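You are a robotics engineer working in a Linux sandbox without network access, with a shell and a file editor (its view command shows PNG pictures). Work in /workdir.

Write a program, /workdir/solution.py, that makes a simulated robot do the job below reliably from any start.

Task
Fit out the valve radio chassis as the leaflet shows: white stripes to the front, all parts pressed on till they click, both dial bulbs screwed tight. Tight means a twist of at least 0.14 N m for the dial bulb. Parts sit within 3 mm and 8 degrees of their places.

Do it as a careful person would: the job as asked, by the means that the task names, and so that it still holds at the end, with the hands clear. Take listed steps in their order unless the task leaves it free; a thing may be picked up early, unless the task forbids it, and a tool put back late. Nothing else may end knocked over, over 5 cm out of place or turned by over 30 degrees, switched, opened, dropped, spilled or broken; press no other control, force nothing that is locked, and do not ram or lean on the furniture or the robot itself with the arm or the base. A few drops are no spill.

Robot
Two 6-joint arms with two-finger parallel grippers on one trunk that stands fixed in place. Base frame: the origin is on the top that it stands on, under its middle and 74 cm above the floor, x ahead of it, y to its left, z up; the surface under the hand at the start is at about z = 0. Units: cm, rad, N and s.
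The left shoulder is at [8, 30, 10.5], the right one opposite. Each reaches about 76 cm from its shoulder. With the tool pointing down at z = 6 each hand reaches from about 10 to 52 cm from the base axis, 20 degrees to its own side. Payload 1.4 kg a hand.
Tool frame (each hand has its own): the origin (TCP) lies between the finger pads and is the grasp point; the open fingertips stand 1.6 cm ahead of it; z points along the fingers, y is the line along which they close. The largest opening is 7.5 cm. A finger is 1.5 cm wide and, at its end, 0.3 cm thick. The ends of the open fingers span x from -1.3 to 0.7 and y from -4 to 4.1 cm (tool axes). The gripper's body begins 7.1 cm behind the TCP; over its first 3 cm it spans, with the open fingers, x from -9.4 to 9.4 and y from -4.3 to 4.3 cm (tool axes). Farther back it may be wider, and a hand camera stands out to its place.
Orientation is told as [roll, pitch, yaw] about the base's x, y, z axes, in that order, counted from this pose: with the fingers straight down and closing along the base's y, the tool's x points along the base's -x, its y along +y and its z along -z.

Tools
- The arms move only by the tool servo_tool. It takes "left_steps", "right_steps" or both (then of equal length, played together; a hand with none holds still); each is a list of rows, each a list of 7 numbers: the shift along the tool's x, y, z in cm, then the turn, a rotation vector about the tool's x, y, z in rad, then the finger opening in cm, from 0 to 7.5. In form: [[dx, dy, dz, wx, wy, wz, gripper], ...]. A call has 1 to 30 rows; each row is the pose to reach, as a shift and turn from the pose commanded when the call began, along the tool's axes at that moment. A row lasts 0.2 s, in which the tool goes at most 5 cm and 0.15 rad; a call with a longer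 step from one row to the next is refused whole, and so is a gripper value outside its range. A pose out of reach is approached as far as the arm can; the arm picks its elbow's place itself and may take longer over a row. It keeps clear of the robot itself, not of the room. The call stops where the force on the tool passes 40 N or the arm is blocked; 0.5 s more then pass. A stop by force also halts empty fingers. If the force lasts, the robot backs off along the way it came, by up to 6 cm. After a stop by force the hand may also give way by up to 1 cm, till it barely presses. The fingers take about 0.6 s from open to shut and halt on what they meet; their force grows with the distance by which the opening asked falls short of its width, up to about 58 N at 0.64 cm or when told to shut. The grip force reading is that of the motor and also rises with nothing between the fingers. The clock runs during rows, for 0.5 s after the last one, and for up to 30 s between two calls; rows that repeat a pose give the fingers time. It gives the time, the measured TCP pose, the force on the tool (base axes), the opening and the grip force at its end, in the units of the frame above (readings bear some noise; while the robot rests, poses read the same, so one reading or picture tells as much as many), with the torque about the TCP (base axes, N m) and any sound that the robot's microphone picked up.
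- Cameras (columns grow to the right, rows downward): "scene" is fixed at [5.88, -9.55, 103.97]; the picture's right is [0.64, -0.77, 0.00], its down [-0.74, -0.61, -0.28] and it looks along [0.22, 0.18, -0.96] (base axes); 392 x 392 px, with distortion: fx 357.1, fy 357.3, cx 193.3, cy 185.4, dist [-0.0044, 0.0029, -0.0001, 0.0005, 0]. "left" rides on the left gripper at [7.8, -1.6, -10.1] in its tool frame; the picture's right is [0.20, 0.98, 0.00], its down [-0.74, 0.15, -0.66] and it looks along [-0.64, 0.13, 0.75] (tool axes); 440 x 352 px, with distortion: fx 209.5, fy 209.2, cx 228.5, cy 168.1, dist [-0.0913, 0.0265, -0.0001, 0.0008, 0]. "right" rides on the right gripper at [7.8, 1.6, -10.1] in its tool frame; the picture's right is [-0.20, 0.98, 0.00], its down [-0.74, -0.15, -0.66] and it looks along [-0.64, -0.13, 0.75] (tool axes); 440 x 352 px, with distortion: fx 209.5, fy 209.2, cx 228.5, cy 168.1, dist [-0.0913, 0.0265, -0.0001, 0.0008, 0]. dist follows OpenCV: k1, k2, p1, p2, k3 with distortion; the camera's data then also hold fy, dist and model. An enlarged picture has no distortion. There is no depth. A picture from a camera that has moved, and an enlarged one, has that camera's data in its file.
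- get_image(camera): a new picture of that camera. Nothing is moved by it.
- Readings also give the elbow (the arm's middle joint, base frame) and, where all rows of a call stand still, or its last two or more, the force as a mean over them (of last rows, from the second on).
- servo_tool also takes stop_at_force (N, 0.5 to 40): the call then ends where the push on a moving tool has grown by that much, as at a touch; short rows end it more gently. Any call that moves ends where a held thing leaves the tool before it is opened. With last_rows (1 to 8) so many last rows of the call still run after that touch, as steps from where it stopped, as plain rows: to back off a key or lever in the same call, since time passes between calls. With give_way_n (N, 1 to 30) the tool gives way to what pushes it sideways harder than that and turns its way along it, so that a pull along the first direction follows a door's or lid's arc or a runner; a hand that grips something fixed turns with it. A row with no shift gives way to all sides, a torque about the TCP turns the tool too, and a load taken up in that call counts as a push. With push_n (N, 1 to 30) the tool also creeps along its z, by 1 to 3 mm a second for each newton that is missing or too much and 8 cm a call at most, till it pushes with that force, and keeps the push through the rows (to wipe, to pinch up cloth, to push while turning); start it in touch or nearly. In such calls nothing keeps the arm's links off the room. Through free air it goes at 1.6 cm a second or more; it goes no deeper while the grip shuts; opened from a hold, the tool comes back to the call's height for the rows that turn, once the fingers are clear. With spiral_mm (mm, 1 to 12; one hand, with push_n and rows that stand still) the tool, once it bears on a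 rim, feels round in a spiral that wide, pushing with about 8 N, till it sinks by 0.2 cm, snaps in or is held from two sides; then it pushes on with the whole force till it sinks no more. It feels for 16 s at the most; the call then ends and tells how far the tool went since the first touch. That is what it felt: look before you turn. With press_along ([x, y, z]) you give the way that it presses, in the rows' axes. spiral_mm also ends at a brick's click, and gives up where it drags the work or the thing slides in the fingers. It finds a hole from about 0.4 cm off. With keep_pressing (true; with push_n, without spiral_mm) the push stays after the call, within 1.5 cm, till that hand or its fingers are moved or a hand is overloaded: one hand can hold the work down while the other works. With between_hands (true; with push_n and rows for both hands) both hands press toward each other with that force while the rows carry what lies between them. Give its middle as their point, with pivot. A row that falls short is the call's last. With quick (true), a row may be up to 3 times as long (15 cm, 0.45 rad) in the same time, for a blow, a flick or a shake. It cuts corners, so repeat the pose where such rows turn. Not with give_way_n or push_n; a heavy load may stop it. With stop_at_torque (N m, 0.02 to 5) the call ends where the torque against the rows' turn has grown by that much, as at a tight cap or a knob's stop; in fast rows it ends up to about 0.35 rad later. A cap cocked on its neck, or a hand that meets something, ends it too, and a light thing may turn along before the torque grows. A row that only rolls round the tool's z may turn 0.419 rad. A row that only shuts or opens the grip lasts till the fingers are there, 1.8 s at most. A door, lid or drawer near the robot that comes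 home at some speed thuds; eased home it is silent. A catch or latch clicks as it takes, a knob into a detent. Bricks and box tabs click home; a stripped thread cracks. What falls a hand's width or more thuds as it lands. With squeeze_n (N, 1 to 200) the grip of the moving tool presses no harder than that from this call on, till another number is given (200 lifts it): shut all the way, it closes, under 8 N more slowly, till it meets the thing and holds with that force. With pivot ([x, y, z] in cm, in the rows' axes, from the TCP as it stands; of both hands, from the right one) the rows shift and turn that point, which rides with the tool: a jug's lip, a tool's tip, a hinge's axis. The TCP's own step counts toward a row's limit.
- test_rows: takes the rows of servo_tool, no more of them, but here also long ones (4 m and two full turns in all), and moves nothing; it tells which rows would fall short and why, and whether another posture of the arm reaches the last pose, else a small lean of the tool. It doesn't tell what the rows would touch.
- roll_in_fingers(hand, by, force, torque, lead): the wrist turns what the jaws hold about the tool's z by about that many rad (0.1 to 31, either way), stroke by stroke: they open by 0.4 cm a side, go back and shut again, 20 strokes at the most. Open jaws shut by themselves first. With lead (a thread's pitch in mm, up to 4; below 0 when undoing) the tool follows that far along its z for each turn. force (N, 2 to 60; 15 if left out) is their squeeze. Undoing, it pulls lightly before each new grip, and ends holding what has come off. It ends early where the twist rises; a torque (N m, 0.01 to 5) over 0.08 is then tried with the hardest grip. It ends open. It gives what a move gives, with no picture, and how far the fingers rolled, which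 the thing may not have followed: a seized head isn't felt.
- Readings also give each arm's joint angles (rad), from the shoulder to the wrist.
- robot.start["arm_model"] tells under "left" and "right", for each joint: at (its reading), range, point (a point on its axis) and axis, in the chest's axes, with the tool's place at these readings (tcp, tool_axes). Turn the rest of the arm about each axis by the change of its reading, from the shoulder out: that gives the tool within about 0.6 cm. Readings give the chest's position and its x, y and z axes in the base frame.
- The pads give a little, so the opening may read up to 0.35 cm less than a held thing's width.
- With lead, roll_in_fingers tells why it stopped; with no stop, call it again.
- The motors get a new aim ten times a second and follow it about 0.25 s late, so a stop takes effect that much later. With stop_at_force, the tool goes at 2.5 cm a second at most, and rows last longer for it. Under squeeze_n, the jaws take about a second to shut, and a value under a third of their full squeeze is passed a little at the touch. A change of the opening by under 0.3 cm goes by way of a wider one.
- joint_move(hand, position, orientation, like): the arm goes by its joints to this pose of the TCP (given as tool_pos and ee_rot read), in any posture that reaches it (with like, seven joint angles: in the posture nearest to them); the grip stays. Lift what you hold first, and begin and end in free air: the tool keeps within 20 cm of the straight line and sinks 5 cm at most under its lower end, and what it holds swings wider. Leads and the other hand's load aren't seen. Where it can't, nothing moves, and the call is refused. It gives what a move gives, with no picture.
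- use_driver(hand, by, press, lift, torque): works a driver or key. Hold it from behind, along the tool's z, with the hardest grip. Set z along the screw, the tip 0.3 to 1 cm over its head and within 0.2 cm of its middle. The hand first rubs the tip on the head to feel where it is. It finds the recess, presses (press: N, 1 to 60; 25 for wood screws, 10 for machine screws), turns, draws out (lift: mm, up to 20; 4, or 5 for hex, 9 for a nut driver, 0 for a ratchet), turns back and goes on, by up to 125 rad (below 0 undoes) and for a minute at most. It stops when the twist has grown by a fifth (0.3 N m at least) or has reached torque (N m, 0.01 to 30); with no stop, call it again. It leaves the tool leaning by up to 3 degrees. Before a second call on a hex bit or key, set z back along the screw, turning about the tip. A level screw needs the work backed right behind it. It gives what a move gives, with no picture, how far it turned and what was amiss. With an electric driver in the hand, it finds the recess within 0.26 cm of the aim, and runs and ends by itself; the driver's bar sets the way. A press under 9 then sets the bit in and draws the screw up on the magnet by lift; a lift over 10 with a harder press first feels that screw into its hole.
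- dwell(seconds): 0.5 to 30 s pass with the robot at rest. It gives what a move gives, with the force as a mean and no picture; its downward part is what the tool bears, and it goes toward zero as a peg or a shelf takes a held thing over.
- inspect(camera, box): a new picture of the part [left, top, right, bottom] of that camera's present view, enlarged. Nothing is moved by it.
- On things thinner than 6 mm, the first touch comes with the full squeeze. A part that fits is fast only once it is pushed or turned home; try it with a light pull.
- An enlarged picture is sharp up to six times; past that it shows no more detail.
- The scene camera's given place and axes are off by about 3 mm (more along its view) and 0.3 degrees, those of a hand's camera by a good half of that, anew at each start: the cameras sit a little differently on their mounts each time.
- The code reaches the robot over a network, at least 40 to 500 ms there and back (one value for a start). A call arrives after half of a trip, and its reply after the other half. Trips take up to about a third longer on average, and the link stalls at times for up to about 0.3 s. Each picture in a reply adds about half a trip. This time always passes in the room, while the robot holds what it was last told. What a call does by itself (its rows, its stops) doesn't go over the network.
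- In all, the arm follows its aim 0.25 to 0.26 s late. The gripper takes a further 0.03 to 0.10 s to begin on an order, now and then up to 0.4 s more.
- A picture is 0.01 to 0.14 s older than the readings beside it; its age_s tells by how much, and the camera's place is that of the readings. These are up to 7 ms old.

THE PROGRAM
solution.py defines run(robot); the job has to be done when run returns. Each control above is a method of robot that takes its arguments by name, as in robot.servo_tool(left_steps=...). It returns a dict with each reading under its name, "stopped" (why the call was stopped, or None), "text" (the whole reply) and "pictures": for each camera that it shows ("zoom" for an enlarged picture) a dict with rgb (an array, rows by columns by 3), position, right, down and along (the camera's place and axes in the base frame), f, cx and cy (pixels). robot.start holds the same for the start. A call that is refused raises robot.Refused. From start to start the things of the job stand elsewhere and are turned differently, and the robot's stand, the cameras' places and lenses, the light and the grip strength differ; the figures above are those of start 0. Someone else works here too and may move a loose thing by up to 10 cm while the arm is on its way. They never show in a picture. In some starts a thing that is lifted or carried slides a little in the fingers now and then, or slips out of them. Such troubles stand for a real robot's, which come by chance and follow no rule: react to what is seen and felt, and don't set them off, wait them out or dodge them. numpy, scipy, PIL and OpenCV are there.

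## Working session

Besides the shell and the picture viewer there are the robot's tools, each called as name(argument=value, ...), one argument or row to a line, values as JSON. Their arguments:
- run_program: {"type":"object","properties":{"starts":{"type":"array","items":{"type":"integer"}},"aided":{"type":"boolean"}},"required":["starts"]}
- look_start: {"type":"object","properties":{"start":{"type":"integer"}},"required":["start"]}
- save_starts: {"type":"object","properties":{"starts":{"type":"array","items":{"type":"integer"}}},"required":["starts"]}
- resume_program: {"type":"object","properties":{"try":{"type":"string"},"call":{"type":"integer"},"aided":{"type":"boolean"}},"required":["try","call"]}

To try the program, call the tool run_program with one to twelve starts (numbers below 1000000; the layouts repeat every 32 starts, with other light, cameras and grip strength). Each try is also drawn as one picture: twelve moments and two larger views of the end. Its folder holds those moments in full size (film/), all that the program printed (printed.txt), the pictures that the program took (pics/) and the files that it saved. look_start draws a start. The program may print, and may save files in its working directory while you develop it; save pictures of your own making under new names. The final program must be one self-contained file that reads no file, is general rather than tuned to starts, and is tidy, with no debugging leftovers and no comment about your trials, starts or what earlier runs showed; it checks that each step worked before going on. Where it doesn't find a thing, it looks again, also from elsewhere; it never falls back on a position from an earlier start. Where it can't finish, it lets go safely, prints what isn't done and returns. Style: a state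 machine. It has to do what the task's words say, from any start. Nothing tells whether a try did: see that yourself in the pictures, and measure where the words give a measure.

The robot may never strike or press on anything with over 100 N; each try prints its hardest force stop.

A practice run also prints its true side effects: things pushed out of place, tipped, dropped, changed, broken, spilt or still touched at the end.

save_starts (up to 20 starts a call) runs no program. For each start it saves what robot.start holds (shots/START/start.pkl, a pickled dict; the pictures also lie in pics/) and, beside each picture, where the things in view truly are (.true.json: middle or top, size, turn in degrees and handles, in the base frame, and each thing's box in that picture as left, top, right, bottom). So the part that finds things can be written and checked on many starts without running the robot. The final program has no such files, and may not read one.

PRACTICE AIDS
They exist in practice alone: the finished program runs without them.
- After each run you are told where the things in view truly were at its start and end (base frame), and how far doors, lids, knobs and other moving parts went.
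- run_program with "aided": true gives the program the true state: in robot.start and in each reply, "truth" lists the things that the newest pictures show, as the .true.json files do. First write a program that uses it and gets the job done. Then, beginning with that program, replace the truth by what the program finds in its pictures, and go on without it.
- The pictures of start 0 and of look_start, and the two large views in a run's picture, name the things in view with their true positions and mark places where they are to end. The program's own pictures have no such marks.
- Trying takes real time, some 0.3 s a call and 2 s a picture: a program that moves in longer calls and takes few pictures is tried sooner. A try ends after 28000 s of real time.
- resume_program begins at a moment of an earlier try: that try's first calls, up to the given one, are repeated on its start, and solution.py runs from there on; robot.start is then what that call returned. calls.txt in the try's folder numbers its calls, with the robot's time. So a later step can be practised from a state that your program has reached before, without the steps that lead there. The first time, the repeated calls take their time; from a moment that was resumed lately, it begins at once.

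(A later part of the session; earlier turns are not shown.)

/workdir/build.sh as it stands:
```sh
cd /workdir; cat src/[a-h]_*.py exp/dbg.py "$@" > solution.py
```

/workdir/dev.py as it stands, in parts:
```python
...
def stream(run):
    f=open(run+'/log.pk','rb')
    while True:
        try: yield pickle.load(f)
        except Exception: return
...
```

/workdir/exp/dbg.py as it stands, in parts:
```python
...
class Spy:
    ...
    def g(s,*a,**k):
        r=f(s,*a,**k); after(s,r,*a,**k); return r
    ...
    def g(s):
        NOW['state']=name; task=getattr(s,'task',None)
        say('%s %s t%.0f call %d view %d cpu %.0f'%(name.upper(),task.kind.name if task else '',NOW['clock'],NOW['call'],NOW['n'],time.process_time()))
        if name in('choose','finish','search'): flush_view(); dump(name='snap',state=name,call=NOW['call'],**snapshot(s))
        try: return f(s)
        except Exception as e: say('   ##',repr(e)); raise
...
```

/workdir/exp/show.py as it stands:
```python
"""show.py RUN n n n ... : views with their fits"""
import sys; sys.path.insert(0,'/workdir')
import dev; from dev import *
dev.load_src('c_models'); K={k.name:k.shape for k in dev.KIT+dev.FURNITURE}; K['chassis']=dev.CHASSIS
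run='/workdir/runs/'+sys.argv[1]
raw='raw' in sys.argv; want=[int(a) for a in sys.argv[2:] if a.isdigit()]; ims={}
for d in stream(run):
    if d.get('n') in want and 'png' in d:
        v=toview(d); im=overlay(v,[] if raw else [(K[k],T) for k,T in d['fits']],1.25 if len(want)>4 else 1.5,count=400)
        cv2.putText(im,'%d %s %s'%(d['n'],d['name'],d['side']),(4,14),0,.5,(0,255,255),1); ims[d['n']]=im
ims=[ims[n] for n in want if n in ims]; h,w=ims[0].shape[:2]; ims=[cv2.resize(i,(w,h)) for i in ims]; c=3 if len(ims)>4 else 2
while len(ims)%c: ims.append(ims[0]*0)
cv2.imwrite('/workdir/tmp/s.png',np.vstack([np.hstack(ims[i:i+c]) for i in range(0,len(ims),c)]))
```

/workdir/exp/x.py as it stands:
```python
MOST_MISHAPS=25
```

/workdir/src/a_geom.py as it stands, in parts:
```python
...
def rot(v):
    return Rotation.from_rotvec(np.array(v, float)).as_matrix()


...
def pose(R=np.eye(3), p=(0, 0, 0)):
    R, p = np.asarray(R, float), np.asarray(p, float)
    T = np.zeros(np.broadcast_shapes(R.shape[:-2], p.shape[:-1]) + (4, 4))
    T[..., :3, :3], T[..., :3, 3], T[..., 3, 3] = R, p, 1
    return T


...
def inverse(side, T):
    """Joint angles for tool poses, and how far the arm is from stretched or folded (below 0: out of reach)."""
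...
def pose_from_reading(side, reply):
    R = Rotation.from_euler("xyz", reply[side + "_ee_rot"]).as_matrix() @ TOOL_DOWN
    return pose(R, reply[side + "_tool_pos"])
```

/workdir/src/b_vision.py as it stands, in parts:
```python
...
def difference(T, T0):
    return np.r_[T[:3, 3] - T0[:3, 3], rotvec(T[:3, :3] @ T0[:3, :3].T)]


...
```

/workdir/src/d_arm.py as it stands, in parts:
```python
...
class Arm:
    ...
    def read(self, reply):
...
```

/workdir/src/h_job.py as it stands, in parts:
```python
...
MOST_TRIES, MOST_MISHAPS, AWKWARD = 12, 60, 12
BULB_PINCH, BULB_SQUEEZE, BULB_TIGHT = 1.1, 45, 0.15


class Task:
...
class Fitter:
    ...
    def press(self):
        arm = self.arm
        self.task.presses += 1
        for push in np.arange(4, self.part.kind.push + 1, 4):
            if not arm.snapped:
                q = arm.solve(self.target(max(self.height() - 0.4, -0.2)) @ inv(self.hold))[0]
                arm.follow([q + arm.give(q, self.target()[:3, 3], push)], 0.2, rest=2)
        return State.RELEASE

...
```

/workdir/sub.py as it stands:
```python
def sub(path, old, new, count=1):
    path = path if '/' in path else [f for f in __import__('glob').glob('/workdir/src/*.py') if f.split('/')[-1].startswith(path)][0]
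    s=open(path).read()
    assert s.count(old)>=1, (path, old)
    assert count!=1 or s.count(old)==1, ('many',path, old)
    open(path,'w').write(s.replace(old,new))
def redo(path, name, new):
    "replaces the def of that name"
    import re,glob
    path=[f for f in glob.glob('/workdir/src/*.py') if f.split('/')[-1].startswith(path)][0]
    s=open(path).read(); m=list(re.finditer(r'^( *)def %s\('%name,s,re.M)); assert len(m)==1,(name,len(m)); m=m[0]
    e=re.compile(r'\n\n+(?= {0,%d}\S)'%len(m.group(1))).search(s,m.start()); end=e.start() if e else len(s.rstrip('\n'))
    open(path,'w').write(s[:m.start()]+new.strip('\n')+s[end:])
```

```bash
cd /workdir && cat > exp/t148.py <<'EOF'
exec(open('/workdir/exp/tl.py').read())
np.set_printoptions(precision=3,suppress=True,linewidth=200); R=[]
for p in sorted(glob.glob('runs/03[23]_*')):
    if not os.path.exists(p+'/log.pk'): continue
    C=[d for d in stream('/workdir/'+p) if d['name']=='call' and d['what'] in('servo_tool','joint_move')]; A=None
    for a,d in zip(C,C[1:]):
        if d['state']!='press': A=None; continue
        s='left' if 'left_steps' in d['kw'] else 'right'
        if A is None: A=pose_from_reading(s,a['r']); k=0
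        r=np.array(d['kw'][s+'_steps'][-1]); A=A@pose(rot(r[3:6]),r[:3]); k+=1; T=pose_from_reading(s,d['r']); g=difference(A,T)
        R.append((np.linalg.norm(g[:3]),np.linalg.norm(g[3:]),np.abs(inverse(s,A)[0]-inverse(s,T)[0]).max(),np.linalg.norm(r[:3]),k,len(d['kw'][s+'_steps']),bool(d['r']['stopped']),'snap' in d['r']['text'],d['r'][s+'_force'][2],int(p[-2:])))
R=np.array(R); print(len(R)); print(R[R[:,6]>0]); print(R[np.argsort(-R[:,0])[:14]]); print(np.bincount(R[R[:,7]>0,4].astype(int)))
EOF
python exp/t148.py
```

```text
Traceback (most recent call last):
  File "/workdir/exp/t148.py", line 11, in <module>
    R.append((np.linalg.norm(g[:3]),np.linalg.norm(g[3:]),np.abs(inverse(s,A)[0]-inverse(s,T)[0]).max(),np.linalg.norm(r[:3]),k,len(d['kw'][s+'_steps']),bool(d['r']['stopped']),'snap' in d['r']['text'],d['r'][s+'_force'][2],int(p[-2:])))
                                                                                                                                                                                           ~~~~~~^^^^^^^^
KeyError: 'text'
```

```bash
cd /workdir && sed -i "s/'snap' in d\['r'\]\['text'\]/C[C.index(d) if 0 else [x['call'] for x in C].index(d['call'])+1]['state']=='release'/" exp/t148.py; python exp/t148.py
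```

```text
985
[[ 9.782  0.29   0.156  3.73   3.     8.     1.     0.     1.4   55.   ]
 [ 9.078  0.278  0.158  3.669  3.     8.     1.     0.     0.2   55.   ]
 [ 8.719  0.291  0.191  3.863  3.     9.     1.     0.     2.2   60.   ]
 [ 9.207  0.303  0.191  3.863  3.     9.     1.     0.     0.    60.   ]
 [10.996  0.333  0.199  4.362  3.     9.     1.     0.     1.7   65.   ]]
[[10.996  0.333  0.199  4.362  3.     9.     1.     0.     1.7   65.   ]
 [10.316  0.323  0.178  3.221  4.     8.     0.     1.    16.8   59.   ]
 [ 9.859  0.31   0.183  4.102  3.     9.     0.     1.    11.5   62.   ]
 [ 9.782  0.29   0.156  3.73   3.     8.     1.     0.     1.4   55.   ]
 [ 9.667  0.304  0.181  4.206  3.     9.     0.     1.    12.6   51.   ]
 [ 9.435  0.302  0.179  4.047  3.     9.     0.     1.    11.5   61.   ]
 [ 9.207  0.303  0.191  3.863  3.     9.     1.     0.     0.    60.   ]
 [ 9.078  0.278  0.158  3.669  3.     8.     1.     0.     0.2   55.   ]
 [ 9.059  0.343  0.232  2.722  4.     8.     0.     1.    15.5   63.   ]
 [ 8.889  0.284  0.174  4.175  3.     9.     0.     1.    11.5   54.   ]
 [ 8.75   0.277  0.152  3.811  3.     9.     0.     1.    11.6   53.   ]
 [ 8.719  0.291  0.191  3.863  3.     9.     1.     0.     2.2   60.   ]
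 [ 8.699  0.296  0.165  2.656  4.     8.     0.     1.    15.6   64.   ]
 [ 8.514  0.279  0.179  4.061  3.     9.     0.     1.    12.    54.   ]]
[  0  91   4  93 141   2   3]
```

```bash
cd /workdir && grep -n "push" src/c_models.py; cat > tmp/e129.py <<'EOF'
from sub import *
sub('h', "for push in np.arange(4, self.part.kind.push + 1, 4):", "for push in np.arange(PUSH_STEP, self.part.kind.push + 1, PUSH_STEP):")
sub('h', "BULB_PINCH, BULB_SQUEEZE, BULB_TIGHT = 1.1, 45, 0.15\n", "BULB_PINCH, BULB_SQUEEZE, BULB_TIGHT = 1.1, 45, 0.15\nPUSH_STEP = 2.7\n")
EOF
PYTHONPATH=. python tmp/e129.py; ./lg 033 46 860 1010 'learn|plan |best|allowed|grip \(|chassis|lower|align|load' | cut -c1-130 | head -64
```

```text
141:    and is pressed on with `push` at the most.
148:        self.entry, self.rise, self.lift, self.push = tail, tail, max(tail + 0.4, 1.3), 24
225:    kind.entry, kind.rise, kind.push = 0.9, 6.3, 12
235:    kind.entry, kind.rise, kind.push = 1.05, 1.05, 12
RELEASE t868 c536 v72
INSPECT t874 c541 v72 cream block
 pins 1 view 74
 sight_thing 0.72 n281 s0.4 view 74
 thing cream block True [34.04 30.3 9.51] [-102.74 89.25]
APPROACH t877 c545 v74
 sight_thing 0.12 n295 s1.1 view 75
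 thing cream block False [34.04 30.3 9.51] [-102.74 89.25]
 pick left 478 of 800 z [0.81 0.46 -0.35]
INSPECT t884 c550 v75 cream block
 pins 1 view 77
 sight_thing 0.68 n291 s1.0 view 77
 thing cream block True [33.97 30.27 9.66] [-145.22 88.77]
APPROACH t888 c554 v77
 sight_thing 0.14 n293 s0.6 view 78
 thing cream block False [33.97 30.27 9.66] [-145.22 88.77]
 pick left 478 of 800 z [0.81 0.46 -0.36]
INSPECT t894 c558 v78 cream block
 pins 1 view 80
 sight_thing 0.61 n300 s1.0 view 80
 thing cream block True [34. 30.33 9.72] [-99.76 88.99]
APPROACH t900 c562 v80
 sight_thing 0.69 n289 s1.1 view 81
 thing cream block True [33.99 30.14 9.67] [-115.04 88.98]
 pick left 702 of 800 z [-0.01 -0.02 -1. ]
GRIP t906 c565 v81
 down [-0.01 -0.01 0.02 0.23 0.13 -0.01] [0.3 0.1 1.2]
 lifted F [0.5 1.3 -0.2]
CARRY t914 c571 v81
 goal False None [33.95 30.46 9.57] [-135. 90.] q [0.09 0.09 1.66 1.27 0.04 -0.7 ]
SET_DOWN t916 c573 v81
 pins 1 view 82
RELEASE t924 c580 v82
INSPECT t930 c585 v82 cream block
 pins 1 view 84
 sight_thing 0.74 n264 s0.8 view 84
 thing cream block True [34.05 30.54 9.67] [83.83 90.86]
APPROACH t935 c589 v84
 sight_thing 0.19 n293 s0.9 view 85
 thing cream block False [34.05 30.54 9.67] [83.83 90.86]
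 pick left 478 of 800 z [0.67 0.66 -0.33]
INSPECT t943 c593 v85 cream block
 pins -1 view 87
 sight_thing 0.70 n288 s0.2 view 87
 thing cream block True [33.97 30.61 9.63] [-138.4 89.1]
APPROACH t952 c599 v87
 sight_thing 0.59 n299 s1.4 view 88
 thing cream block True [33.9 30.48 9.63] [91.33 90.27]
 pick left 188 of 800 z [0.51 0.51 -0.69]
GRIP t965 c604 v88
 down [0.02 0.01 0.04 0.08 -0.23 -0.02] [0. -0.8 1. ]
 lifted F [0. -0.2 -1.6]
CARRY t974 c611 v88
 goal False board [33.68 20.85 2. ] [0.23 0.13] q [-0.51 -0.47 2.49 0.3 -0.31 -0.41]
INSERT t980 c613 v88
 sight_thing 0.66 n228 s1.1 view 89
 thing board True [33.48 17.6 -0. ] [0.61 0.17]
 pins 1 view 89
 sight_thing 0.56 n198 s0.9 view 90
 thing board True [33.35 17.62 0.01] [0.67 0.2 ]
 pins 1 view 90
SET_DOWN t995 c626 v90
RELEASE t997 c627 v90
INSPECT t1004 c632 v90 cream block
```

```bash
cd /workdir && sed -i 's/kind.entry, kind.rise, kind.push = 0.9, 6.3, 12/kind.entry, kind.rise, kind.push = 0.9, 6.3, 13/; s/kind.entry, kind.rise, kind.push = 1.05, 1.05, 12/kind.entry, kind.rise, kind.push = 1.05, 1.05, 13/' src/c_models.py; python exp/show.py 033_start46 75 78 85; python -c "
import cv2; i=cv2.imread('/workdir/tmp/s.png'); print(i.shape); cv2.imwrite('/workdir/tmp/s.png',cv2.resize(i,None,fx=1200/i.shape[1],fy=1200/i.shape[1],interpolation=cv2.INTER_AREA))"
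```

```text
(1052, 1320, 3)
```

View /workdir/tmp/s.png

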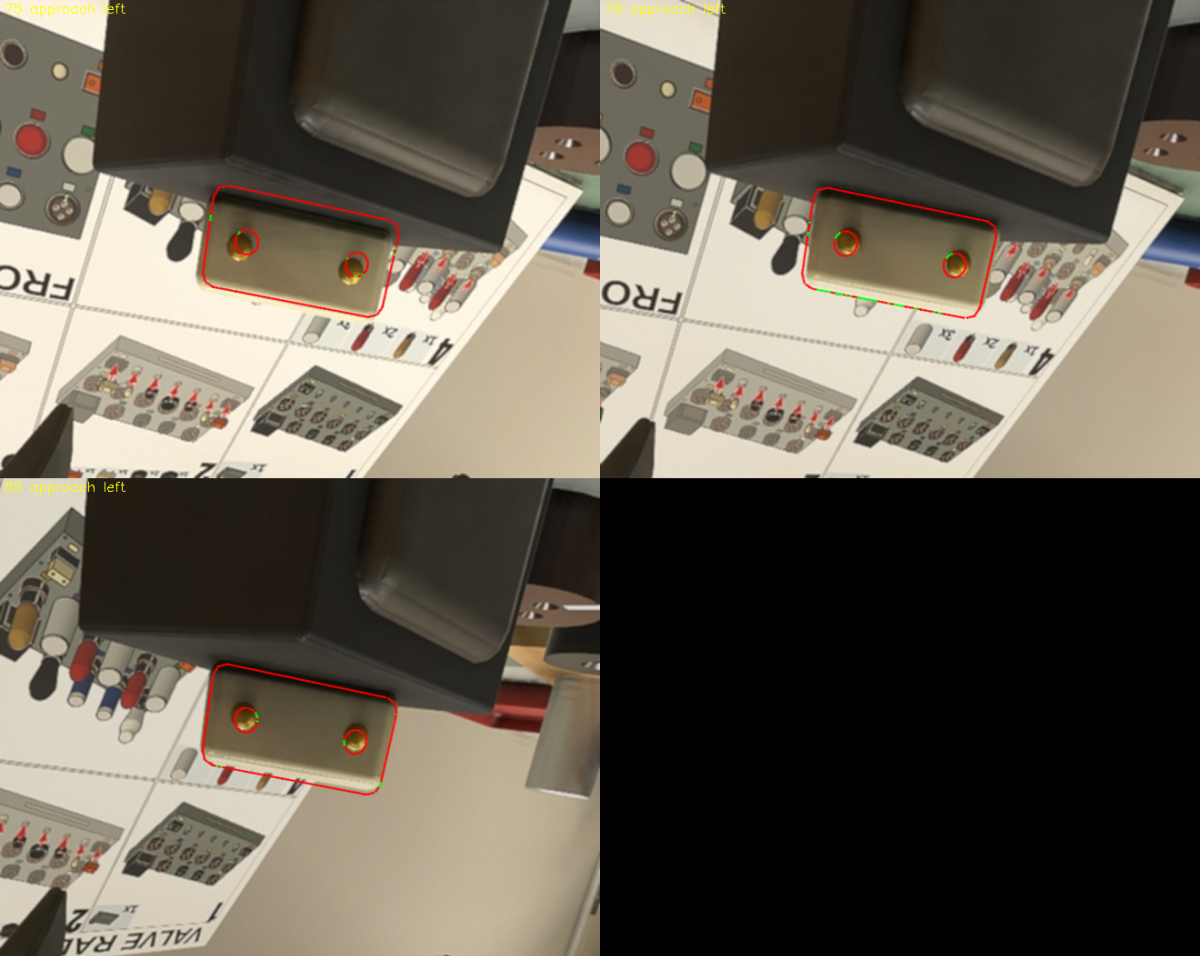

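```bash
cd /workdir && sed -n 4,18p src/b_vision.py; sed -n '/    def normals/,/^class Fit/p' src/b_vision.py | sed -n 7,50p;  sed -n '/^def fit_shape/,/^def best_shifts/p' src/b_vision.py; grep -n "def rounded_box" -A16 src/b_vision.py
```

```text
def tone(colour, against=None):
    """The way in colour space in which a face stands out from its neighbour or from any background."""
    if colour is None:
        return np.zeros(3)
    colour = np.array(colour, float)
    if against is not None:
        step = colour - against
    else:
        step = colour - colour.mean() + 0.3 * (colour.mean() - 115)
    return unit(step) if np.linalg.norm(step) > 12 else np.zeros(3)


def hull_planes(points):
    return np.unique(ConvexHull(points).equations.round(5), axis=0)

    def nearest_edges(self, pixels, normals, tones, reach):
        """How far across each point the likeliest edge lies, and how clear it is (0 to 1)."""
        steps = np.arange(-int(reach) - 1, int(reach) + 2)
        where = pixels[:, None] + steps[None, :, None] * normals[:, None]
        gx, gy = (sample(g, where) for g in self.gradients())
        nx, ny = normals[:, None, :1], normals[:, None, 1:]
        across, lengthwise = gx * nx + gy * ny, gx * ny - gy * nx
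        size = np.linalg.norm(across, axis=2)
        toned = np.linalg.norm(tones, axis=1)[:, None] > 0.1
        strength = np.where(toned, 0.3 * size + 0.7 * (across * unit(tones)[:, None]).sum(2), size)
        clear = np.maximum(strength - 0.8 * np.linalg.norm(lengthwise, axis=2) - 0.7, 0)
        clear = (clear / (clear + 5))[:, 1:-1]
        before, here, after = strength[:, :-2], strength[:, 1:-1], strength[:, 2:]
        clear = clear * ((here >= before) & (here > after))
        best = np.argmax(clear * np.exp(-0.5 * (steps[1:-1] / (0.9 * reach)) ** 2), axis=1)
        pick = (np.arange(len(best)), best)
        bulge = np.maximum(2 * here[pick] - before[pick] - after[pick], 1e-6)
        return steps[1:-1][best] + np.clip((after[pick] - before[pick]) / (2 * bulge), -0.5, 0.5), clear[pick]


# ---------------------------------------------------------------- fitting shapes to pictures
def nudged(T, step):
    return pose(rot(step[3:]) @ T[:3, :3], T[:3, 3] + step[:3])


def difference(T, T0):
    return np.r_[T[:3, 3] - T0[:3, 3], rotvec(T[:3, :3] @ T0[:3, :3].T)]


def spread(shift, turn, axes=np.eye(3)):
    """The covariance of a pose whose shifts and turns along these axes have these standard deviations."""
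    basis = np.kron(np.eye(2), axes)
    return basis @ np.diag(np.r_[np.ones(3) * shift, np.ones(3) * turn] ** 2) @ basis.T


def lever(arm):
    """How a pose error about one point reads at a point so far away."""
    L = np.eye(6)
    L[:3, 3:] = np.cross(arm, np.eye(3))
    return L


class Fit:
def fit_shape(shape, T, views, prior, reaches=(8, 5, 3, 2), blockers=Solids(), mean=None, count=500):
    """Draws a shape's edges onto those of the pictures. The score tells what share of them was found."""
    mean = T if mean is None else mean
    stiffness = np.linalg.inv(prior)
    for reach in reaches:
        found, total, seen = [], 0.0, 0
        for view in views:
            index, along, tones, weights = shape.outline(view, T, blockers, count)
            if len(index):
                local, tangents = shape.points(index, along)
                pixels, normals = view.normals(apply(T, local), tangents @ T[:3, :3].T)
                offsets, clear = view.nearest_edges(pixels, normals, tones, reach)
                found.append((view, local, pixels + offsets[:, None] * normals, normals, clear * weights))
                total, seen = total + weights.sum(), seen + len(index)
        if seen < 12:
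            return Fit(T)
        for width in (max(0.6 * reach, 0.8), max(0.35 * reach, 0.6), max(0.2 * reach, 0.5)):
            information, pull, score = np.zeros((6, 6)), np.zeros(6), 0.0
            for view, local, targets, normals, weights in found:
                points = apply(T, local)
                pixels = view.project(points)[0]
                slope = ((view.project(points + 0.001 * np.eye(3)[:, None])[0] - pixels) * normals).sum(2).T * 1000
                rows = np.hstack([slope, np.cross(points - T[:3, 3], slope)])
                gaps = ((targets - pixels) * normals).sum(1)
                trust = weights / (1 + (gaps / width) ** 2) ** 2 / (6 * width ** 2)
                information += rows.T @ (rows * trust[:, None])
                pull += rows.T @ (trust * gaps)
                score += (weights * np.exp(-0.5 * (gaps / 0.9) ** 2)).sum()
            T = nudged(T, np.linalg.solve(information + stiffness, pull - stiffness @ difference(T, mean)))
    off = difference(T, mean)
    return Fit(T, information, score / total, seen, float(np.sqrt(off @ stiffness @ off)))


def best_shifts(shape, T, view, reach, blockers=Solids(), count=300, keep=1):
108:    def rounded_box(self, low, high, radius, colour):
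109-        """A box whose edges are too round to show but in its outline."""
110-        sides = np.array(list(np.ndindex(2, 2, 2)))
111-        hull = ConvexHull([np.where(side, high, low) + radius * (2 * side - 1) * (way - 1) for side in sides for way in unit(sides[1:])])
112-        for face, k in np.argwhere(hull.neighbors > np.arange(len(hull.neighbors))[:, None]):
113-            faces, (a, b) = hull.equations[[face, hull.neighbors[face, k]], :3], hull.points[np.delete(hull.simplices[face], k)]
114-            bend = np.cross(*faces) @ (b - a)
115-            if abs(bend) > 0.02:
116-                self.add(a, b, *faces[::1 if bend > 0 else -1], (colour, colour), False)
117-        self.bodies.append(box_planes(np.add(low, radius / 2), np.subtract(high, radius / 2)))
118-
119-    def tint(self, points, normals, colour):
120-        """Spots on the surface whose colour is known."""
121-        self.tints.append(np.hstack(np.broadcast_arrays(np.atleast_2d(points), normals, colour)).astype(float))
122-
123-    def band(self, radius, heights, colour):
124-        for z in heights:
```

```bash
cd /workdir && sh build.sh exp/x.py; python lint.py solution.py | head -3; cp -r src tmp/src_034
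```

```text
undefined set()
unknown attrs set()
unused ['__add__', '__getattr__', 'approach', 'calibrate', 'carry', 'check', 'choose', 'find_chassis', 'finish', 'insert', 'plan', 'press', 'recover', 'release', 'review', 'screw', 'set_down', 'survey']
```

run_program(
  starts=[70,71,72,73,74,76,77,79,80,81,90,98],
  aided=true,
)

```text
start 70: the program ran to its end; ended at 1528 s after 1122 calls; force stops 0; side effects: none; picture: runs/034_start70/film.png
truly, at the start (base frame, cm): valve radio chassis middle [25.0, 32.0, 4.4], turned -90.0 degrees; red valve middle [22.6, 62.1, 5.8], turned -70.0 degrees; red valve middle [22.7, 55.1, 5.8], turned -115.0 degrees; gold valve middle [29.0, 62.1, 5.8], turned -105.0 degrees; clear glass valve middle [29.1, 55.1, 6.2], turned -60.0 degrees; black valve middle [35.4, 62.2, 6.0], turned -120.0 degrees; green coil middle [39.7, 30.0, 3.1], turned -44.0 degrees; yellow coil middle [42.2, 22.3, 3.1], turned 58.0 degrees; purple coil middle [1.9, 17.2, 3.1], turned 148.0 degrees; screening can middle [41.8, 62.2, 5.6], turned -90.0 degrees; screening can middle [16.2, 62.0, 5.6], turned -90.0 degrees; screening can middle [16.3, 55.0, 5.6], turned -90.0 degrees; blue capacitor middle [40.9, 38.2, 1.5], turned 43.0 degrees; blue capacitor middle [42.2, 47.3, 1.5], turned 2.0 degrees; dial bulb middle [23.4, 10.0, 2.7], turned -90.0 degrees; dial bulb middle [23.4, 3.0, 2.7], turned -90.0 degrees
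truly, at the end (base frame, cm): valve radio chassis middle [25.0, 32.0, 4.4], turned -90.0 degrees; red valve middle [25.4, 40.4, 9.7], turned -88.0 degrees; red valve middle [25.4, 29.2, 9.7], turned -88.0 degrees; gold valve middle [25.4, 18.0, 9.7], turned -90.0 degrees; clear glass valve middle [32.2, 45.5, 10.1], turned -89.0 degrees; black valve middle [32.2, 26.4, 9.9], turned -89.0 degrees; screening can middle [25.4, 46.0, 7.8], turned -118.0 degrees; screening can middle [25.4, 34.8, 7.8], turned -106.0 degrees; screening can middle [25.4, 23.6, 7.8], turned -80.0 degrees; blue capacitor middle [32.2, 33.0, 8.6], turned 132.0 degrees; blue capacitor middle [32.2, 39.2, 8.6], turned 12.0 degrees; dial bulb middle [17.7, 41.6, 6.5], turned 16.0 degrees; dial bulb middle [17.7, 22.4, 6.5], turned -29.0 degrees; fuse plug middle [17.7, 46.0, 6.2], turned 90.0 degrees; voltage plug middle [17.7, 18.0, 6.2], turned -90.0 degrees; new loudspeaker middle [23.0, -47.2, 1.9], turned -90.0 degrees
screw: stopped in row 15 (left hand): the held thing left the tool; the commanded pose is now the measured one

start 71: the program ran to its end; ended at 2267 s after 1334 calls; force stops 0; side effects: none; picture: runs/034_start71/film.png
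truly, at the start (base frame, cm): valve radio chassis middle [30.0, 12.0, 4.4], turned -90.0 degrees; red valve middle [23.2, 41.3, 5.8], turned -70.0 degrees; red valve middle [23.2, 34.3, 5.8], turned -115.0 degrees; gold valve middle [29.6, 41.3, 5.8], turned -105.0 degrees; clear glass valve middle [29.6, 34.3, 6.2], turned -60.0 degrees; black valve middle [36.0, 41.2, 6.0], turned -120.0 degrees; green coil middle [51.4, -5.3, 1.5], turned 4.0 degrees; yellow coil middle [47.8, -22.0, 3.1], turned -132.0 degrees; purple coil middle [55.1, -17.4, 3.1], turned -169.0 degrees; screening can middle [42.4, 41.2, 5.6], turned -90.0 degrees; screening can middle [16.8, 41.4, 5.6], turned -90.0 degrees; screening can middle [16.8, 34.4, 5.6], turned -90.0 degrees; blue capacitor middle [48.7, 10.1, 1.5], turned -113.0 degrees; blue capacitor middle [47.0, 16.9, 1.5], turned 159.0 degrees; dial bulb middle [28.4, -10.0, 2.7], turned -90.0 degrees; dial bulb middle [28.4, -17.0, 2.7], turned -90.0 degrees
truly, at the end (base frame, cm): valve radio chassis middle [30.0, 12.0, 4.4], turned -90.0 degrees; red valve middle [30.4, 20.4, 9.7], turned -89.0 degrees; red valve middle [30.4, 9.2, 9.7], turned -89.0 degrees; gold valve middle [30.4, -2.0, 9.7], turned -91.0 degrees; clear glass valve middle [37.2, 25.5, 10.1], turned -90.0 degrees; black valve middle [37.2, 6.4, 10.0], turned -90.0 degrees; screening can middle [30.4, 14.8, 7.8], turned -135.0 degrees; screening can middle [30.4, 26.0, 7.8], turned -90.0 degrees; screening can middle [30.4, 3.6, 7.8], turned -151.0 degrees; blue capacitor middle [37.2, 19.2, 8.6], turned -124.0 degrees; blue capacitor middle [37.2, 13.0, 8.6], turned -15.0 degrees; dial bulb middle [22.7, 21.6, 6.5], turned -162.0 degrees; dial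 bulb middle [22.7, 2.4, 6.5], turned -60.0 degrees; brown fluted knob middle [22.7, 16.9, 5.8], turned -83.0 degrees; brown fluted knob middle [22.7, 7.1, 5.8], turned 71.0 degrees; black fluted knob middle [22.7, 12.0, 5.8], turned 125.0 degrees
grip: the hand doesn't get all the way down

start 72: the program ran to its end; ended at 1700 s after 1202 calls; force stops 0; side effects: none; picture: runs/034_start72/film.png
truly, at the start (base frame, cm): valve radio chassis middle [28.8, 16.6, 4.4], turned -87.0 degrees; red valve middle [25.7, 46.5, 5.8], turned -73.0 degrees; red valve middle [25.4, 39.5, 5.8], turned -118.0 degrees; gold valve middle [32.1, 46.2, 5.8], turned -108.0 degrees; clear glass valve middle [31.8, 39.2, 6.2], turned -63.0 degrees; black valve middle [38.5, 45.9, 6.0], turned -123.0 degrees; green coil middle [55.7, -8.9, 3.1], turned -21.0 degrees; yellow coil middle [47.4, 9.9, 3.1], turned -35.0 degrees; purple coil middle [46.9, 3.9, 3.1], turned -139.0 degrees; screening can middle [44.9, 45.5, 5.6], turned -93.0 degrees; screening can middle [19.4, 46.8, 5.6], turned -93.0 degrees; screening can middle [19.0, 39.8, 5.6], turned -93.0 degrees; blue capacitor middle [47.4, 19.1, 1.5], turned 172.0 degrees; blue capacitor middle [55.7, 44.4, 1.5], turned -36.0 degrees; dial bulb middle [28.4, -5.0, 2.7], turned -90.0 degrees; dial bulb middle [28.4, -12.0, 2.7], turned -90.0 degrees
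truly, at the end (base frame, cm): valve radio chassis middle [28.8, 16.6, 4.4], turned -87.0 degrees; red valve middle [28.7, 25.0, 9.7], turned -88.0 degrees; red valve middle [29.3, 13.8, 9.7], turned -85.0 degrees; gold valve middle [30.0, 2.6, 9.7], turned -88.0 degrees; clear glass valve middle [35.2, 30.5, 10.1], turned -87.0 degrees; black valve middle [36.3, 11.4, 9.9], turned -86.0 degrees; screening can middle [28.4, 30.6, 7.8], turned -116.0 degrees; screening can middle [29.0, 19.4, 7.8], turned -132.0 degrees; screening can middle [29.7, 8.2, 7.8], turned 108.0 degrees; blue capacitor middle [35.9, 18.0, 8.6], turned 80.0 degrees; blue capacitor middle [35.6, 24.2, 8.6], turned -57.0 degrees; dial bulb middle [20.9, 25.8, 6.5], turned -116.0 degrees; dial bulb middle [22.1, 6.6, 6.5], turned 38.0 degrees; brown fluted knob middle [21.8, 11.3, 5.8], turned 78.0 degrees; brown fluted knob middle [21.2, 21.1, 5.8], turned 62.0 degrees; black fluted knob middle [21.5, 16.2, 5.8], turned 142.0 degrees
screw: stopped in row 25 (left hand): the held thing left the tool; the commanded pose is now the measured one

start 73: the program ran to its end; ended at 2009 s after 1363 calls; force stops 0; side effects: none; picture: runs/034_start73/film.png
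truly, at the start (base frame, cm): valve radio chassis middle [30.0, 12.0, 4.4], turned -90.0 degrees; red valve middle [25.0, 42.0, 5.8], turned -70.0 degrees; red valve middle [24.9, 35.0, 5.8], turned -115.0 degrees; gold valve middle [31.4, 41.9, 5.8], turned -105.0 degrees; clear glass valve middle [31.3, 34.9, 6.2], turned -60.0 degrees; black valve middle [37.8, 41.9, 6.0], turned -120.0 degrees; green coil middle [48.7, 9.8, 3.1], turned -148.0 degrees; yellow coil middle [48.4, -1.1, 3.1], turned -173.0 degrees; purple coil middle [59.7, -15.3, 3.1], turned -86.0 degrees; screening can middle [44.2, 41.9, 5.6], turned -90.0 degrees; screening can middle [18.6, 42.0, 5.6], turned -90.0 degrees; screening can middle [18.5, 35.0, 5.6], turned -90.0 degrees; blue capacitor middle [5.1, 14.9, 1.5], turned 112.0 degrees; blue capacitor middle [48.0, 20.1, 1.5], turned 120.0 degrees; dial bulb middle [28.4, -10.0, 2.7], turned -90.0 degrees; dial bulb middle [28.4, -17.0, 2.7], turned -90.0 degrees
truly, at the end (base frame, cm): valve radio chassis middle [30.0, 12.0, 4.4], turned -90.0 degrees; red valve middle [30.5, 20.4, 9.7], turned -89.0 degrees; red valve middle [30.4, 9.2, 9.7], turned -91.0 degrees; gold valve middle [30.4, -2.0, 9.7], turned -91.0 degrees; clear glass valve middle [37.3, 25.5, 10.1], turned -90.0 degrees; black valve middle [37.2, 6.4, 9.9], turned -91.0 degrees; screening can middle [30.5, 26.0, 7.8], turned -105.0 degrees; screening can middle [30.4, 14.8, 7.8], turned -120.0 degrees; screening can middle [30.4, 3.6, 7.8], turned -133.0 degrees; blue capacitor middle [37.3, 19.2, 8.6], turned -12.0 degrees; blue capacitor middle [37.2, 13.0, 8.6], turned -101.0 degrees; dial bulb middle [22.7, 2.5, 6.5], turned -60.0 degrees; dial bulb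 middle [22.8, 21.7, 6.5], turned -48.0 degrees; brown fluted knob middle [22.7, 7.2, 5.8], turned 168.0 degrees; brown fluted knob middle [22.7, 17.0, 5.8], turned 74.0 degrees; black fluted knob middle [22.7, 12.1, 5.8], turned 50.0 degrees
insert: the dial bulb doesn't go in
insert: the dial bulb doesn't go in

start 74: the program ran to its end; ended at 1608 s after 1114 calls; force stops 0; side effects: none; picture: runs/034_start74/film.png
truly, at the start (base frame, cm): valve radio chassis middle [30.9, 32.4, 4.4], turned -92.0 degrees; red valve middle [28.6, 61.4, 5.8], turned -69.0 degrees; red valve middle [28.8, 54.4, 5.8], turned -114.0 degrees; gold valve middle [35.0, 61.5, 5.8], turned -104.0 degrees; clear glass valve middle [35.2, 54.5, 6.2], turned -59.0 degrees; black valve middle [41.4, 61.7, 6.0], turned -119.0 degrees; green coil middle [58.7, 5.7, 3.1], turned -54.0 degrees; yellow coil middle [47.7, 33.5, 3.1], turned 83.0 degrees; purple coil middle [13.0, 14.1, 3.1], turned -136.0 degrees; screening can middle [47.8, 61.8, 5.6], turned -89.0 degrees; screening can middle [22.2, 61.2, 5.6], turned -89.0 degrees; screening can middle [22.4, 54.3, 5.6], turned -89.0 degrees; blue capacitor middle [9.9, 50.2, 1.5], turned 66.0 degrees; blue capacitor middle [47.8, 45.0, 1.5], turned -160.0 degrees; brown fluted knob middle [22.7, 6.2, 3.0], turned 26.0 degrees; brown fluted knob middle [35.9, 7.3, 3.0], turned -56.0 degrees
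truly, at the end (base frame, cm): valve radio chassis middle [30.9, 32.4, 4.4], turned -92.0 degrees; red valve middle [31.6, 40.8, 9.7], turned -91.0 degrees; red valve middle [31.1, 29.6, 9.7], turned -91.0 degrees; gold valve middle [30.7, 18.4, 9.7], turned -92.0 degrees; clear glass valve middle [38.7, 45.7, 10.1], turned -92.0 degrees; black valve middle [37.8, 26.5, 9.9], turned -91.0 degrees; screening can middle [31.9, 46.4, 7.8], turned -111.0 degrees; screening can middle [31.4, 35.2, 7.8], turned -106.0 degrees; screening can middle [30.9, 24.0, 7.8], turned -92.0 degrees; blue capacitor middle [38.4, 39.3, 8.6], turned 31.0 degrees; blue capacitor middle [38.1, 33.1, 8.6], turned 38.0 degrees; dial bulb middle [24.0, 42.3, 6.5], turned -18.0 degrees; brown fluted knob middle [23.8, 37.6, 5.8], turned 64.0 degrees; brown fluted knob middle [23.4, 27.8, 5.8], turned 7.0 degrees; black fluted knob middle [23.6, 32.7, 5.8], turned 173.0 degrees; fuse plug middle [24.2, 46.7, 6.2], turned 88.0 degrees
grip: the hand met something on its way down

start 76: the program ran to its end; ended at 1882 s after 1263 calls; force stops 0; side effects: none; picture: runs/034_start76/film.png
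truly, at the start (base frame, cm): valve radio chassis middle [30.0, 17.0, 4.4], turned -90.0 degrees; red valve middle [28.4, 46.0, 5.8], turned -70.0 degrees; red valve middle [28.4, 39.0, 5.8], turned -115.0 degrees; gold valve middle [34.8, 46.0, 5.8], turned -105.0 degrees; clear glass valve middle [34.8, 39.0, 6.2], turned -60.0 degrees; black valve middle [41.2, 46.0, 6.0], turned -120.0 degrees; green coil middle [57.7, -11.1, 3.1], turned 41.0 degrees; yellow coil middle [44.4, 20.4, 3.1], turned -101.0 degrees; purple coil middle [48.8, 12.4, 3.1], turned 104.0 degrees; screening can middle [47.6, 46.0, 5.6], turned -90.0 degrees; screening can middle [21.2, 46.4, 5.6], turned -11.0 degrees; screening can middle [22.0, 39.0, 5.6], turned -90.0 degrees; blue capacitor middle [43.9, 33.1, 1.9], turned 44.0 degrees; blue capacitor middle [47.1, 26.3, 1.5], turned 99.0 degrees; dial bulb middle [28.4, -5.0, 2.7], turned -90.0 degrees; dial bulb middle [28.4, -12.0, 2.7], turned -90.0 degrees
truly, at the end (base frame, cm): valve radio chassis middle [30.0, 17.0, 4.4], turned -90.0 degrees; red valve middle [30.4, 25.4, 9.7], turned -89.0 degrees; red valve middle [30.3, 14.2, 9.7], turned -91.0 degrees; gold valve middle [30.3, 3.0, 9.7], turned -91.0 degrees; clear glass valve middle [37.2, 30.5, 10.1], turned -90.0 degrees; black valve middle [37.2, 11.4, 9.9], turned -89.0 degrees; screening can middle [30.4, 31.0, 7.8], turned -110.0 degrees; screening can middle [30.4, 19.8, 7.8], turned -60.0 degrees; screening can middle [30.4, 8.6, 7.8], turned -77.0 degrees; blue capacitor middle [37.2, 24.2, 8.6], turned 54.0 degrees; blue capacitor middle [37.2, 18.0, 8.6], turned 130.0 degrees; dial bulb middle [22.7, 26.6, 6.5], turned 62.0 degrees; dial bulb middle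 [22.7, 7.4, 6.5], turned -136.0 degrees; brown fluted knob middle [22.7, 12.1, 5.8], turned -40.0 degrees; brown fluted knob middle [22.7, 21.9, 5.8], turned -73.0 degrees; black fluted knob middle [22.7, 17.0, 5.8], turned 63.0 degrees
press: stopped in row 7 (right hand): the arm was blocked; the commanded pose is now the measured one
press: stopped in row 7 (right hand): the arm was blocked; the commanded pose is now the measured one

start 77: the program ran to its end; ended at 1750 s after 1197 calls; force stops 0; side effects: none; picture: runs/034_start77/film.png
truly, at the start (base frame, cm): valve radio chassis middle [30.2, 12.0, 4.4], turned -91.0 degrees; red valve middle [29.4, 41.4, 5.8], turned -73.0 degrees; red valve middle [29.1, 34.4, 5.8], turned -118.0 degrees; gold valve middle [35.8, 41.1, 5.8], turned -108.0 degrees; clear glass valve middle [35.4, 34.1, 6.2], turned -63.0 degrees; black valve middle [42.2, 40.8, 6.0], turned -123.0 degrees; green coil middle [46.5, -2.6, 3.1], turned -61.0 degrees; yellow coil middle [47.4, 5.4, 3.1], turned -75.0 degrees; screening can middle [48.6, 40.5, 5.6], turned -93.0 degrees; screening can middle [23.0, 41.7, 5.6], turned -93.0 degrees; screening can middle [22.7, 34.7, 5.6], turned -93.0 degrees; blue capacitor middle [8.2, 13.6, 1.5], turned 112.0 degrees; blue capacitor middle [48.6, 15.5, 1.5], turned -96.0 degrees; dial bulb middle [28.4, -17.0, 2.7], turned -90.0 degrees; brown fluted knob middle [21.7, -8.7, 3.0], turned 72.0 degrees; brown fluted knob middle [22.0, -17.0, 3.0], turned -90.0 degrees
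truly, at the end (base frame, cm): valve radio chassis middle [30.2, 12.0, 4.4], turned -91.0 degrees; red valve middle [30.7, 20.4, 9.7], turned -92.0 degrees; red valve middle [30.5, 9.2, 9.7], turned -92.0 degrees; gold valve middle [30.3, -2.0, 9.7], turned -92.0 degrees; clear glass valve middle [37.6, 25.3, 10.1], turned -91.0 degrees; black valve middle [37.3, 6.3, 9.9], turned -90.0 degrees; screening can middle [30.8, 26.0, 7.8], turned -107.0 degrees; screening can middle [30.6, 14.8, 7.8], turned -136.0 degrees; screening can middle [30.4, 3.6, 7.8], turned -62.0 degrees; blue capacitor middle [37.5, 19.1, 8.6], turned 174.0 degrees; blue capacitor middle [37.4, 12.9, 8.6], turned 143.0 degrees; dial bulb middle [23.0, 21.7, 6.5], turned 51.0 degrees; brown fluted knob middle [23.0, 17.0, 5.8], turned 161.0 degrees; fuse plug middle [23.1, 26.1, 6.3], turned 89.0 degrees; folded blue t-shirt middle [24.4, 63.8, 2.9], turned -89.0 degrees; speaker cabinet middle [28.5, -49.0, 3.6], turned -90.0 degrees
press: stopped in row 7 (right hand): the arm was blocked; the commanded pose is now the measured one

start 79: the program ran to its end; ended at 2795 s after 1596 calls; force stops 0; side effects: none; picture: runs/034_start79/film.png
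truly, at the start (base frame, cm): valve radio chassis middle [23.3, 17.4, 4.4], turned -89.0 degrees; red valve middle [23.4, 46.0, 5.8], turned -70.0 degrees; red valve middle [23.4, 39.0, 5.8], turned -115.0 degrees; gold valve middle [29.8, 46.0, 5.8], turned -105.0 degrees; clear glass valve middle [29.8, 39.0, 6.2], turned -60.0 degrees; black valve middle [36.2, 46.0, 6.0], turned -120.0 degrees; green coil middle [4.6, -7.7, 3.1], turned -126.0 degrees; yellow coil middle [38.5, 3.0, 3.1], turned 120.0 degrees; purple coil middle [41.3, 17.3, 3.1], turned -138.0 degrees; screening can middle [42.6, 46.0, 5.6], turned -90.0 degrees; screening can middle [17.0, 46.0, 5.6], turned -90.0 degrees; screening can middle [17.0, 39.0, 5.6], turned -90.0 degrees; blue capacitor middle [5.9, 48.4, 1.5], turned -94.0 degrees; blue capacitor middle [41.9, 27.9, 1.5], turned 124.0 degrees; dial bulb middle [23.4, -5.0, 2.7], turned -90.0 degrees; dial bulb middle [23.4, -12.0, 2.7], turned -90.0 degrees
truly, at the end (base frame, cm): valve radio chassis middle [23.3, 17.4, 4.4], turned -89.0 degrees; red valve middle [23.6, 25.8, 9.7], turned -88.0 degrees; red valve middle [23.8, 14.6, 9.7], turned -87.0 degrees; gold valve middle [23.9, 3.4, 9.7], turned -90.0 degrees; clear glass valve middle [30.4, 31.0, 10.1], turned -89.0 degrees; black valve middle [30.6, 11.9, 9.9], turned -88.0 degrees; screening can middle [23.5, 31.4, 7.8], turned -105.0 degrees; screening can middle [23.9, 9.0, 7.8], turned 45.0 degrees; screening can middle [23.7, 20.2, 7.8], turned -119.0 degrees; blue capacitor middle [30.4, 24.7, 8.6], turned 17.0 degrees; blue capacitor middle [30.5, 18.5, 8.6], turned 140.0 degrees; dial bulb middle [15.9, 26.9, 6.5], turned 58.0 degrees; dial bulb middle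 [16.2, 7.7, 6.5], turned -165.0 degrees; brown fluted knob middle [16.0, 22.2, 5.8], turned 33.0 degrees; brown fluted knob middle [16.1, 12.4, 5.8], turned -78.0 degrees; black fluted knob middle [16.0, 17.3, 5.8], turned -65.0 degrees
carry: stopped in row 8 (left hand): the held thing left the tool; the commanded pose is now the measured one
carry: stopped in row 8 (left hand): the held thing left the tool; the commanded pose is now the measured one
grip: the hand met something on its way down

start 80: the program ran to its end; ended at 1703 s after 1201 calls; force stops 0; side effects: none; picture: runs/034_start80/film.png
truly, at the start (base frame, cm): valve radio chassis middle [25.4, 12.4, 4.4], turned -92.0 degrees; red valve middle [28.4, 41.0, 5.8], turned -70.0 degrees; red valve middle [28.4, 34.0, 5.8], turned -115.0 degrees; gold valve middle [34.8, 41.0, 5.8], turned -105.0 degrees; clear glass valve middle [34.8, 34.0, 6.2], turned -60.0 degrees; black valve middle [41.2, 41.0, 6.0], turned -120.0 degrees; green coil middle [46.2, -0.5, 3.1], turned 42.0 degrees; yellow coil middle [13.2, -13.2, 3.1], turned 116.0 degrees; purple coil middle [48.5, 13.9, 3.1], turned -77.0 degrees; screening can middle [47.6, 41.0, 5.6], turned -90.0 degrees; screening can middle [22.0, 41.0, 5.6], turned -90.0 degrees; screening can middle [22.0, 34.0, 5.6], turned -90.0 degrees; blue capacitor middle [46.6, 25.3, 1.5], turned 91.0 degrees; blue capacitor middle [59.4, 39.3, 1.5], turned 65.0 degrees; dial bulb middle [29.2, -9.8, 2.7], turned -91.0 degrees; dial bulb middle [29.1, -16.8, 2.7], turned -91.0 degrees
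truly, at the end (base frame, cm): valve radio chassis middle [25.4, 12.4, 4.4], turned -92.0 degrees; red valve middle [26.1, 20.7, 9.7], turned -93.0 degrees; red valve middle [25.7, 9.5, 9.7], turned -91.0 degrees; gold valve middle [25.2, -1.6, 9.7], turned -91.0 degrees; clear glass valve middle [33.2, 25.6, 10.1], turned -92.0 degrees; black valve middle [32.4, 6.5, 9.9], turned -93.0 degrees; screening can middle [26.3, 26.3, 7.8], turned -108.0 degrees; screening can middle [25.9, 15.1, 7.8], turned -138.0 degrees; screening can middle [25.5, 3.9, 7.8], turned 178.0 degrees; blue capacitor middle [32.6, 13.1, 8.6], turned 22.0 degrees; blue capacitor middle [32.9, 19.3, 8.6], turned 114.0 degrees; dial bulb middle [18.5, 22.2, 6.5], turned 74.0 degrees; dial bulb middle [17.7, 3.1, 6.5], turned -48.0 degrees; brown fluted knob middle [18.3, 17.5, 5.8], turned -149.0 degrees; brown fluted knob middle [17.9, 7.7, 5.8], turned 48.0 degrees; black fluted knob middle [18.1, 12.6, 5.8], turned -156.0 degrees
screw: stopped in row 18 (left hand): the held thing left the tool; the commanded pose is now the measured one

start 81: the program ran to its end; ended at 1964 s after 1209 calls; force stops 0; side effects: none; picture: runs/034_start81/film.png
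truly, at the start (base frame, cm): valve radio chassis middle [25.7, 21.6, 4.4], turned -88.0 degrees; red valve middle [24.4, 51.5, 5.8], turned -71.0 degrees; red valve middle [24.3, 44.5, 5.8], turned -116.0 degrees; gold valve middle [30.8, 51.3, 5.8], turned -106.0 degrees; clear glass valve middle [30.7, 44.3, 6.2], turned -61.0 degrees; black valve middle [37.2, 51.2, 6.0], turned -121.0 degrees; green coil middle [39.8, -12.3, 3.1], turned -81.0 degrees; yellow coil middle [47.1, 8.1, 3.1], turned -173.0 degrees; purple coil middle [46.0, 19.0, 3.1], turned 3.0 degrees; screening can middle [43.6, 51.1, 5.6], turned -91.0 degrees; screening can middle [18.0, 51.6, 5.6], turned -91.0 degrees; screening can middle [17.9, 44.6, 5.6], turned -91.0 degrees; blue capacitor middle [43.1, 30.9, 1.5], turned -4.0 degrees; blue capacitor middle [55.2, 49.8, 1.5], turned -22.0 degrees; dial bulb middle [28.4, 0.0, 2.7], turned -90.0 degrees; dial bulb middle [28.4, -7.0, 2.7], turned -90.0 degrees
truly, at the end (base frame, cm): valve radio chassis middle [25.7, 21.6, 4.4], turned -88.0 degrees; red valve middle [25.7, 30.0, 9.7], turned -86.0 degrees; red valve middle [26.1, 18.9, 9.7], turned -87.0 degrees; gold valve middle [26.6, 7.6, 9.7], turned -88.0 degrees; clear glass valve middle [32.4, 35.4, 10.1], turned -89.0 degrees; black valve middle [33.1, 16.3, 9.9], turned -87.0 degrees; screening can middle [25.5, 35.6, 7.8], turned -118.0 degrees; screening can middle [26.0, 24.4, 7.8], turned -114.0 degrees; screening can middle [26.4, 13.2, 7.8], turned -87.0 degrees; blue capacitor middle [32.8, 22.9, 8.6], turned 137.0 degrees; blue capacitor middle [32.6, 29.1, 8.6], turned 47.0 degrees; dial bulb middle [18.0, 30.9, 6.5], turned -12.0 degrees; dial bulb middle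 [18.7, 11.7, 6.5], turned -82.0 degrees; brown fluted knob middle [18.2, 26.2, 5.8], turned -16.0 degrees; brown fluted knob middle [18.6, 16.4, 5.8], turned -131.0 degrees; black fluted knob middle [18.4, 21.3, 5.8], turned -114.0 degrees

start 90: the program ran to its end; ended at 2014 s after 1235 calls; force stops 0; side effects: none; picture: runs/034_start90/film.png
truly, at the start (base frame, cm): valve radio chassis middle [30.0, 32.0, 4.4], turned -90.0 degrees; red valve middle [28.4, 61.0, 5.8], turned -70.0 degrees; red valve middle [28.4, 54.0, 5.8], turned -115.0 degrees; gold valve middle [34.8, 61.0, 5.8], turned -105.0 degrees; clear glass valve middle [34.8, 54.0, 6.2], turned -60.0 degrees; black valve middle [41.2, 61.0, 6.0], turned -120.0 degrees; green coil middle [47.6, 9.9, 3.6], turned -65.0 degrees; yellow coil middle [40.7, 10.3, 3.6], turned 173.0 degrees; purple coil middle [47.1, 24.9, 3.1], turned -58.0 degrees; screening can middle [47.6, 61.0, 5.6], turned -90.0 degrees; screening can middle [22.0, 61.0, 5.6], turned -90.0 degrees; screening can middle [22.0, 54.0, 5.6], turned -90.0 degrees; blue capacitor middle [46.9, 43.9, 1.5], turned -73.0 degrees; blue capacitor middle [8.1, 44.9, 1.5], turned -94.0 degrees; dial bulb middle [28.4, 10.0, 2.7], turned -90.0 degrees; dial bulb middle [28.4, 3.0, 2.7], turned -90.0 degrees
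truly, at the end (base frame, cm): valve radio chassis middle [30.0, 32.0, 4.4], turned -90.0 degrees; red valve middle [30.4, 40.4, 9.7], turned -89.0 degrees; red valve middle [30.4, 29.2, 9.7], turned -89.0 degrees; gold valve middle [30.4, 18.0, 9.7], turned -89.0 degrees; clear glass valve middle [37.2, 45.5, 10.2], turned -89.0 degrees; black valve middle [37.2, 26.4, 9.9], turned -88.0 degrees; screening can middle [30.4, 46.0, 7.8], turned -108.0 degrees; screening can middle [30.4, 34.8, 7.8], turned -104.0 degrees; screening can middle [30.4, 23.6, 7.8], turned -76.0 degrees; blue capacitor middle [37.2, 33.0, 8.6], turned 41.0 degrees; blue capacitor middle [37.2, 39.2, 8.6], turned 35.0 degrees; dial bulb middle [22.7, 41.6, 6.5], turned -30.0 degrees; dial bulb middle [22.7, 22.4, 6.5], turned -115.0 degrees; brown fluted knob middle [22.7, 36.9, 5.8], turned -80.0 degrees; brown fluted knob middle [22.7, 27.1, 5.8], turned -45.0 degrees; black fluted knob middle [22.7, 32.0, 5.8], turned 96.0 degrees
grip: the fingers don't have the orange block as they should

start 98: the program ran to its end; ended at 1872 s after 1240 calls; force stops 0; side effects: none; picture: runs/034_start98/film.png
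truly, at the start (base frame, cm): valve radio chassis middle [30.0, 42.0, 4.4], turned -90.0 degrees; red valve middle [28.5, 71.5, 5.8], turned -69.0 degrees; red valve middle [28.6, 64.5, 5.8], turned -114.0 degrees; gold valve middle [34.9, 71.6, 5.8], turned -104.0 degrees; clear glass valve middle [35.0, 64.6, 6.2], turned -59.0 degrees; black valve middle [41.3, 71.7, 6.0], turned -119.0 degrees; green coil middle [46.2, 35.5, 3.1], turned 14.0 degrees; yellow coil middle [44.5, 27.1, 3.1], turned -66.0 degrees; purple coil middle [41.2, 20.0, 3.6], turned -80.0 degrees; screening can middle [47.7, 71.8, 5.6], turned -89.0 degrees; screening can middle [22.1, 71.4, 5.6], turned -89.0 degrees; screening can middle [22.2, 64.4, 5.6], turned -89.0 degrees; blue capacitor middle [7.7, 62.6, 1.5], turned -36.0 degrees; blue capacitor middle [46.5, 56.7, 1.5], turned 100.0 degrees; dial bulb middle [28.4, 20.0, 2.7], turned -90.0 degrees; dial bulb middle [28.4, 13.0, 2.7], turned -90.0 degrees
truly, at the end (base frame, cm): valve radio chassis middle [30.0, 42.0, 4.4], turned -90.0 degrees; red valve middle [30.4, 50.4, 9.7], turned -89.0 degrees; red valve middle [30.4, 39.2, 9.7], turned -89.0 degrees; clear glass valve middle [37.2, 55.5, 10.1], turned -89.0 degrees; black valve middle [37.2, 36.4, 9.9], turned -88.0 degrees; screening can middle [30.4, 56.0, 7.8], turned -88.0 degrees; screening can middle [30.4, 44.8, 7.8], turned -107.0 degrees; screening can middle [30.4, 33.6, 7.8], turned -93.0 degrees; blue capacitor middle [37.2, 49.2, 8.6], turned 33.0 degrees; blue capacitor middle [37.2, 43.0, 8.6], turned 108.0 degrees; dial bulb middle [22.7, 51.6, 6.5], turned -15.0 degrees; dial bulb middle [22.7, 32.4, 6.5], turned -15.0 degrees; brown fluted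 knob middle [22.7, 46.9, 5.8], turned 124.0 degrees; brown fluted knob middle [22.7, 37.1, 5.8], turned 82.0 degrees; black fluted knob middle [22.7, 42.0, 5.8], turned 104.0 degrees; fuse plug middle [22.7, 56.0, 6.2], turned 90.0 degrees
carry: stopped in row 9 (left hand): the held thing left the tool; the commanded pose is now the measured one
carry: stopped in row 8 (left hand): the held thing left the tool; the commanded pose is now the measured one
```

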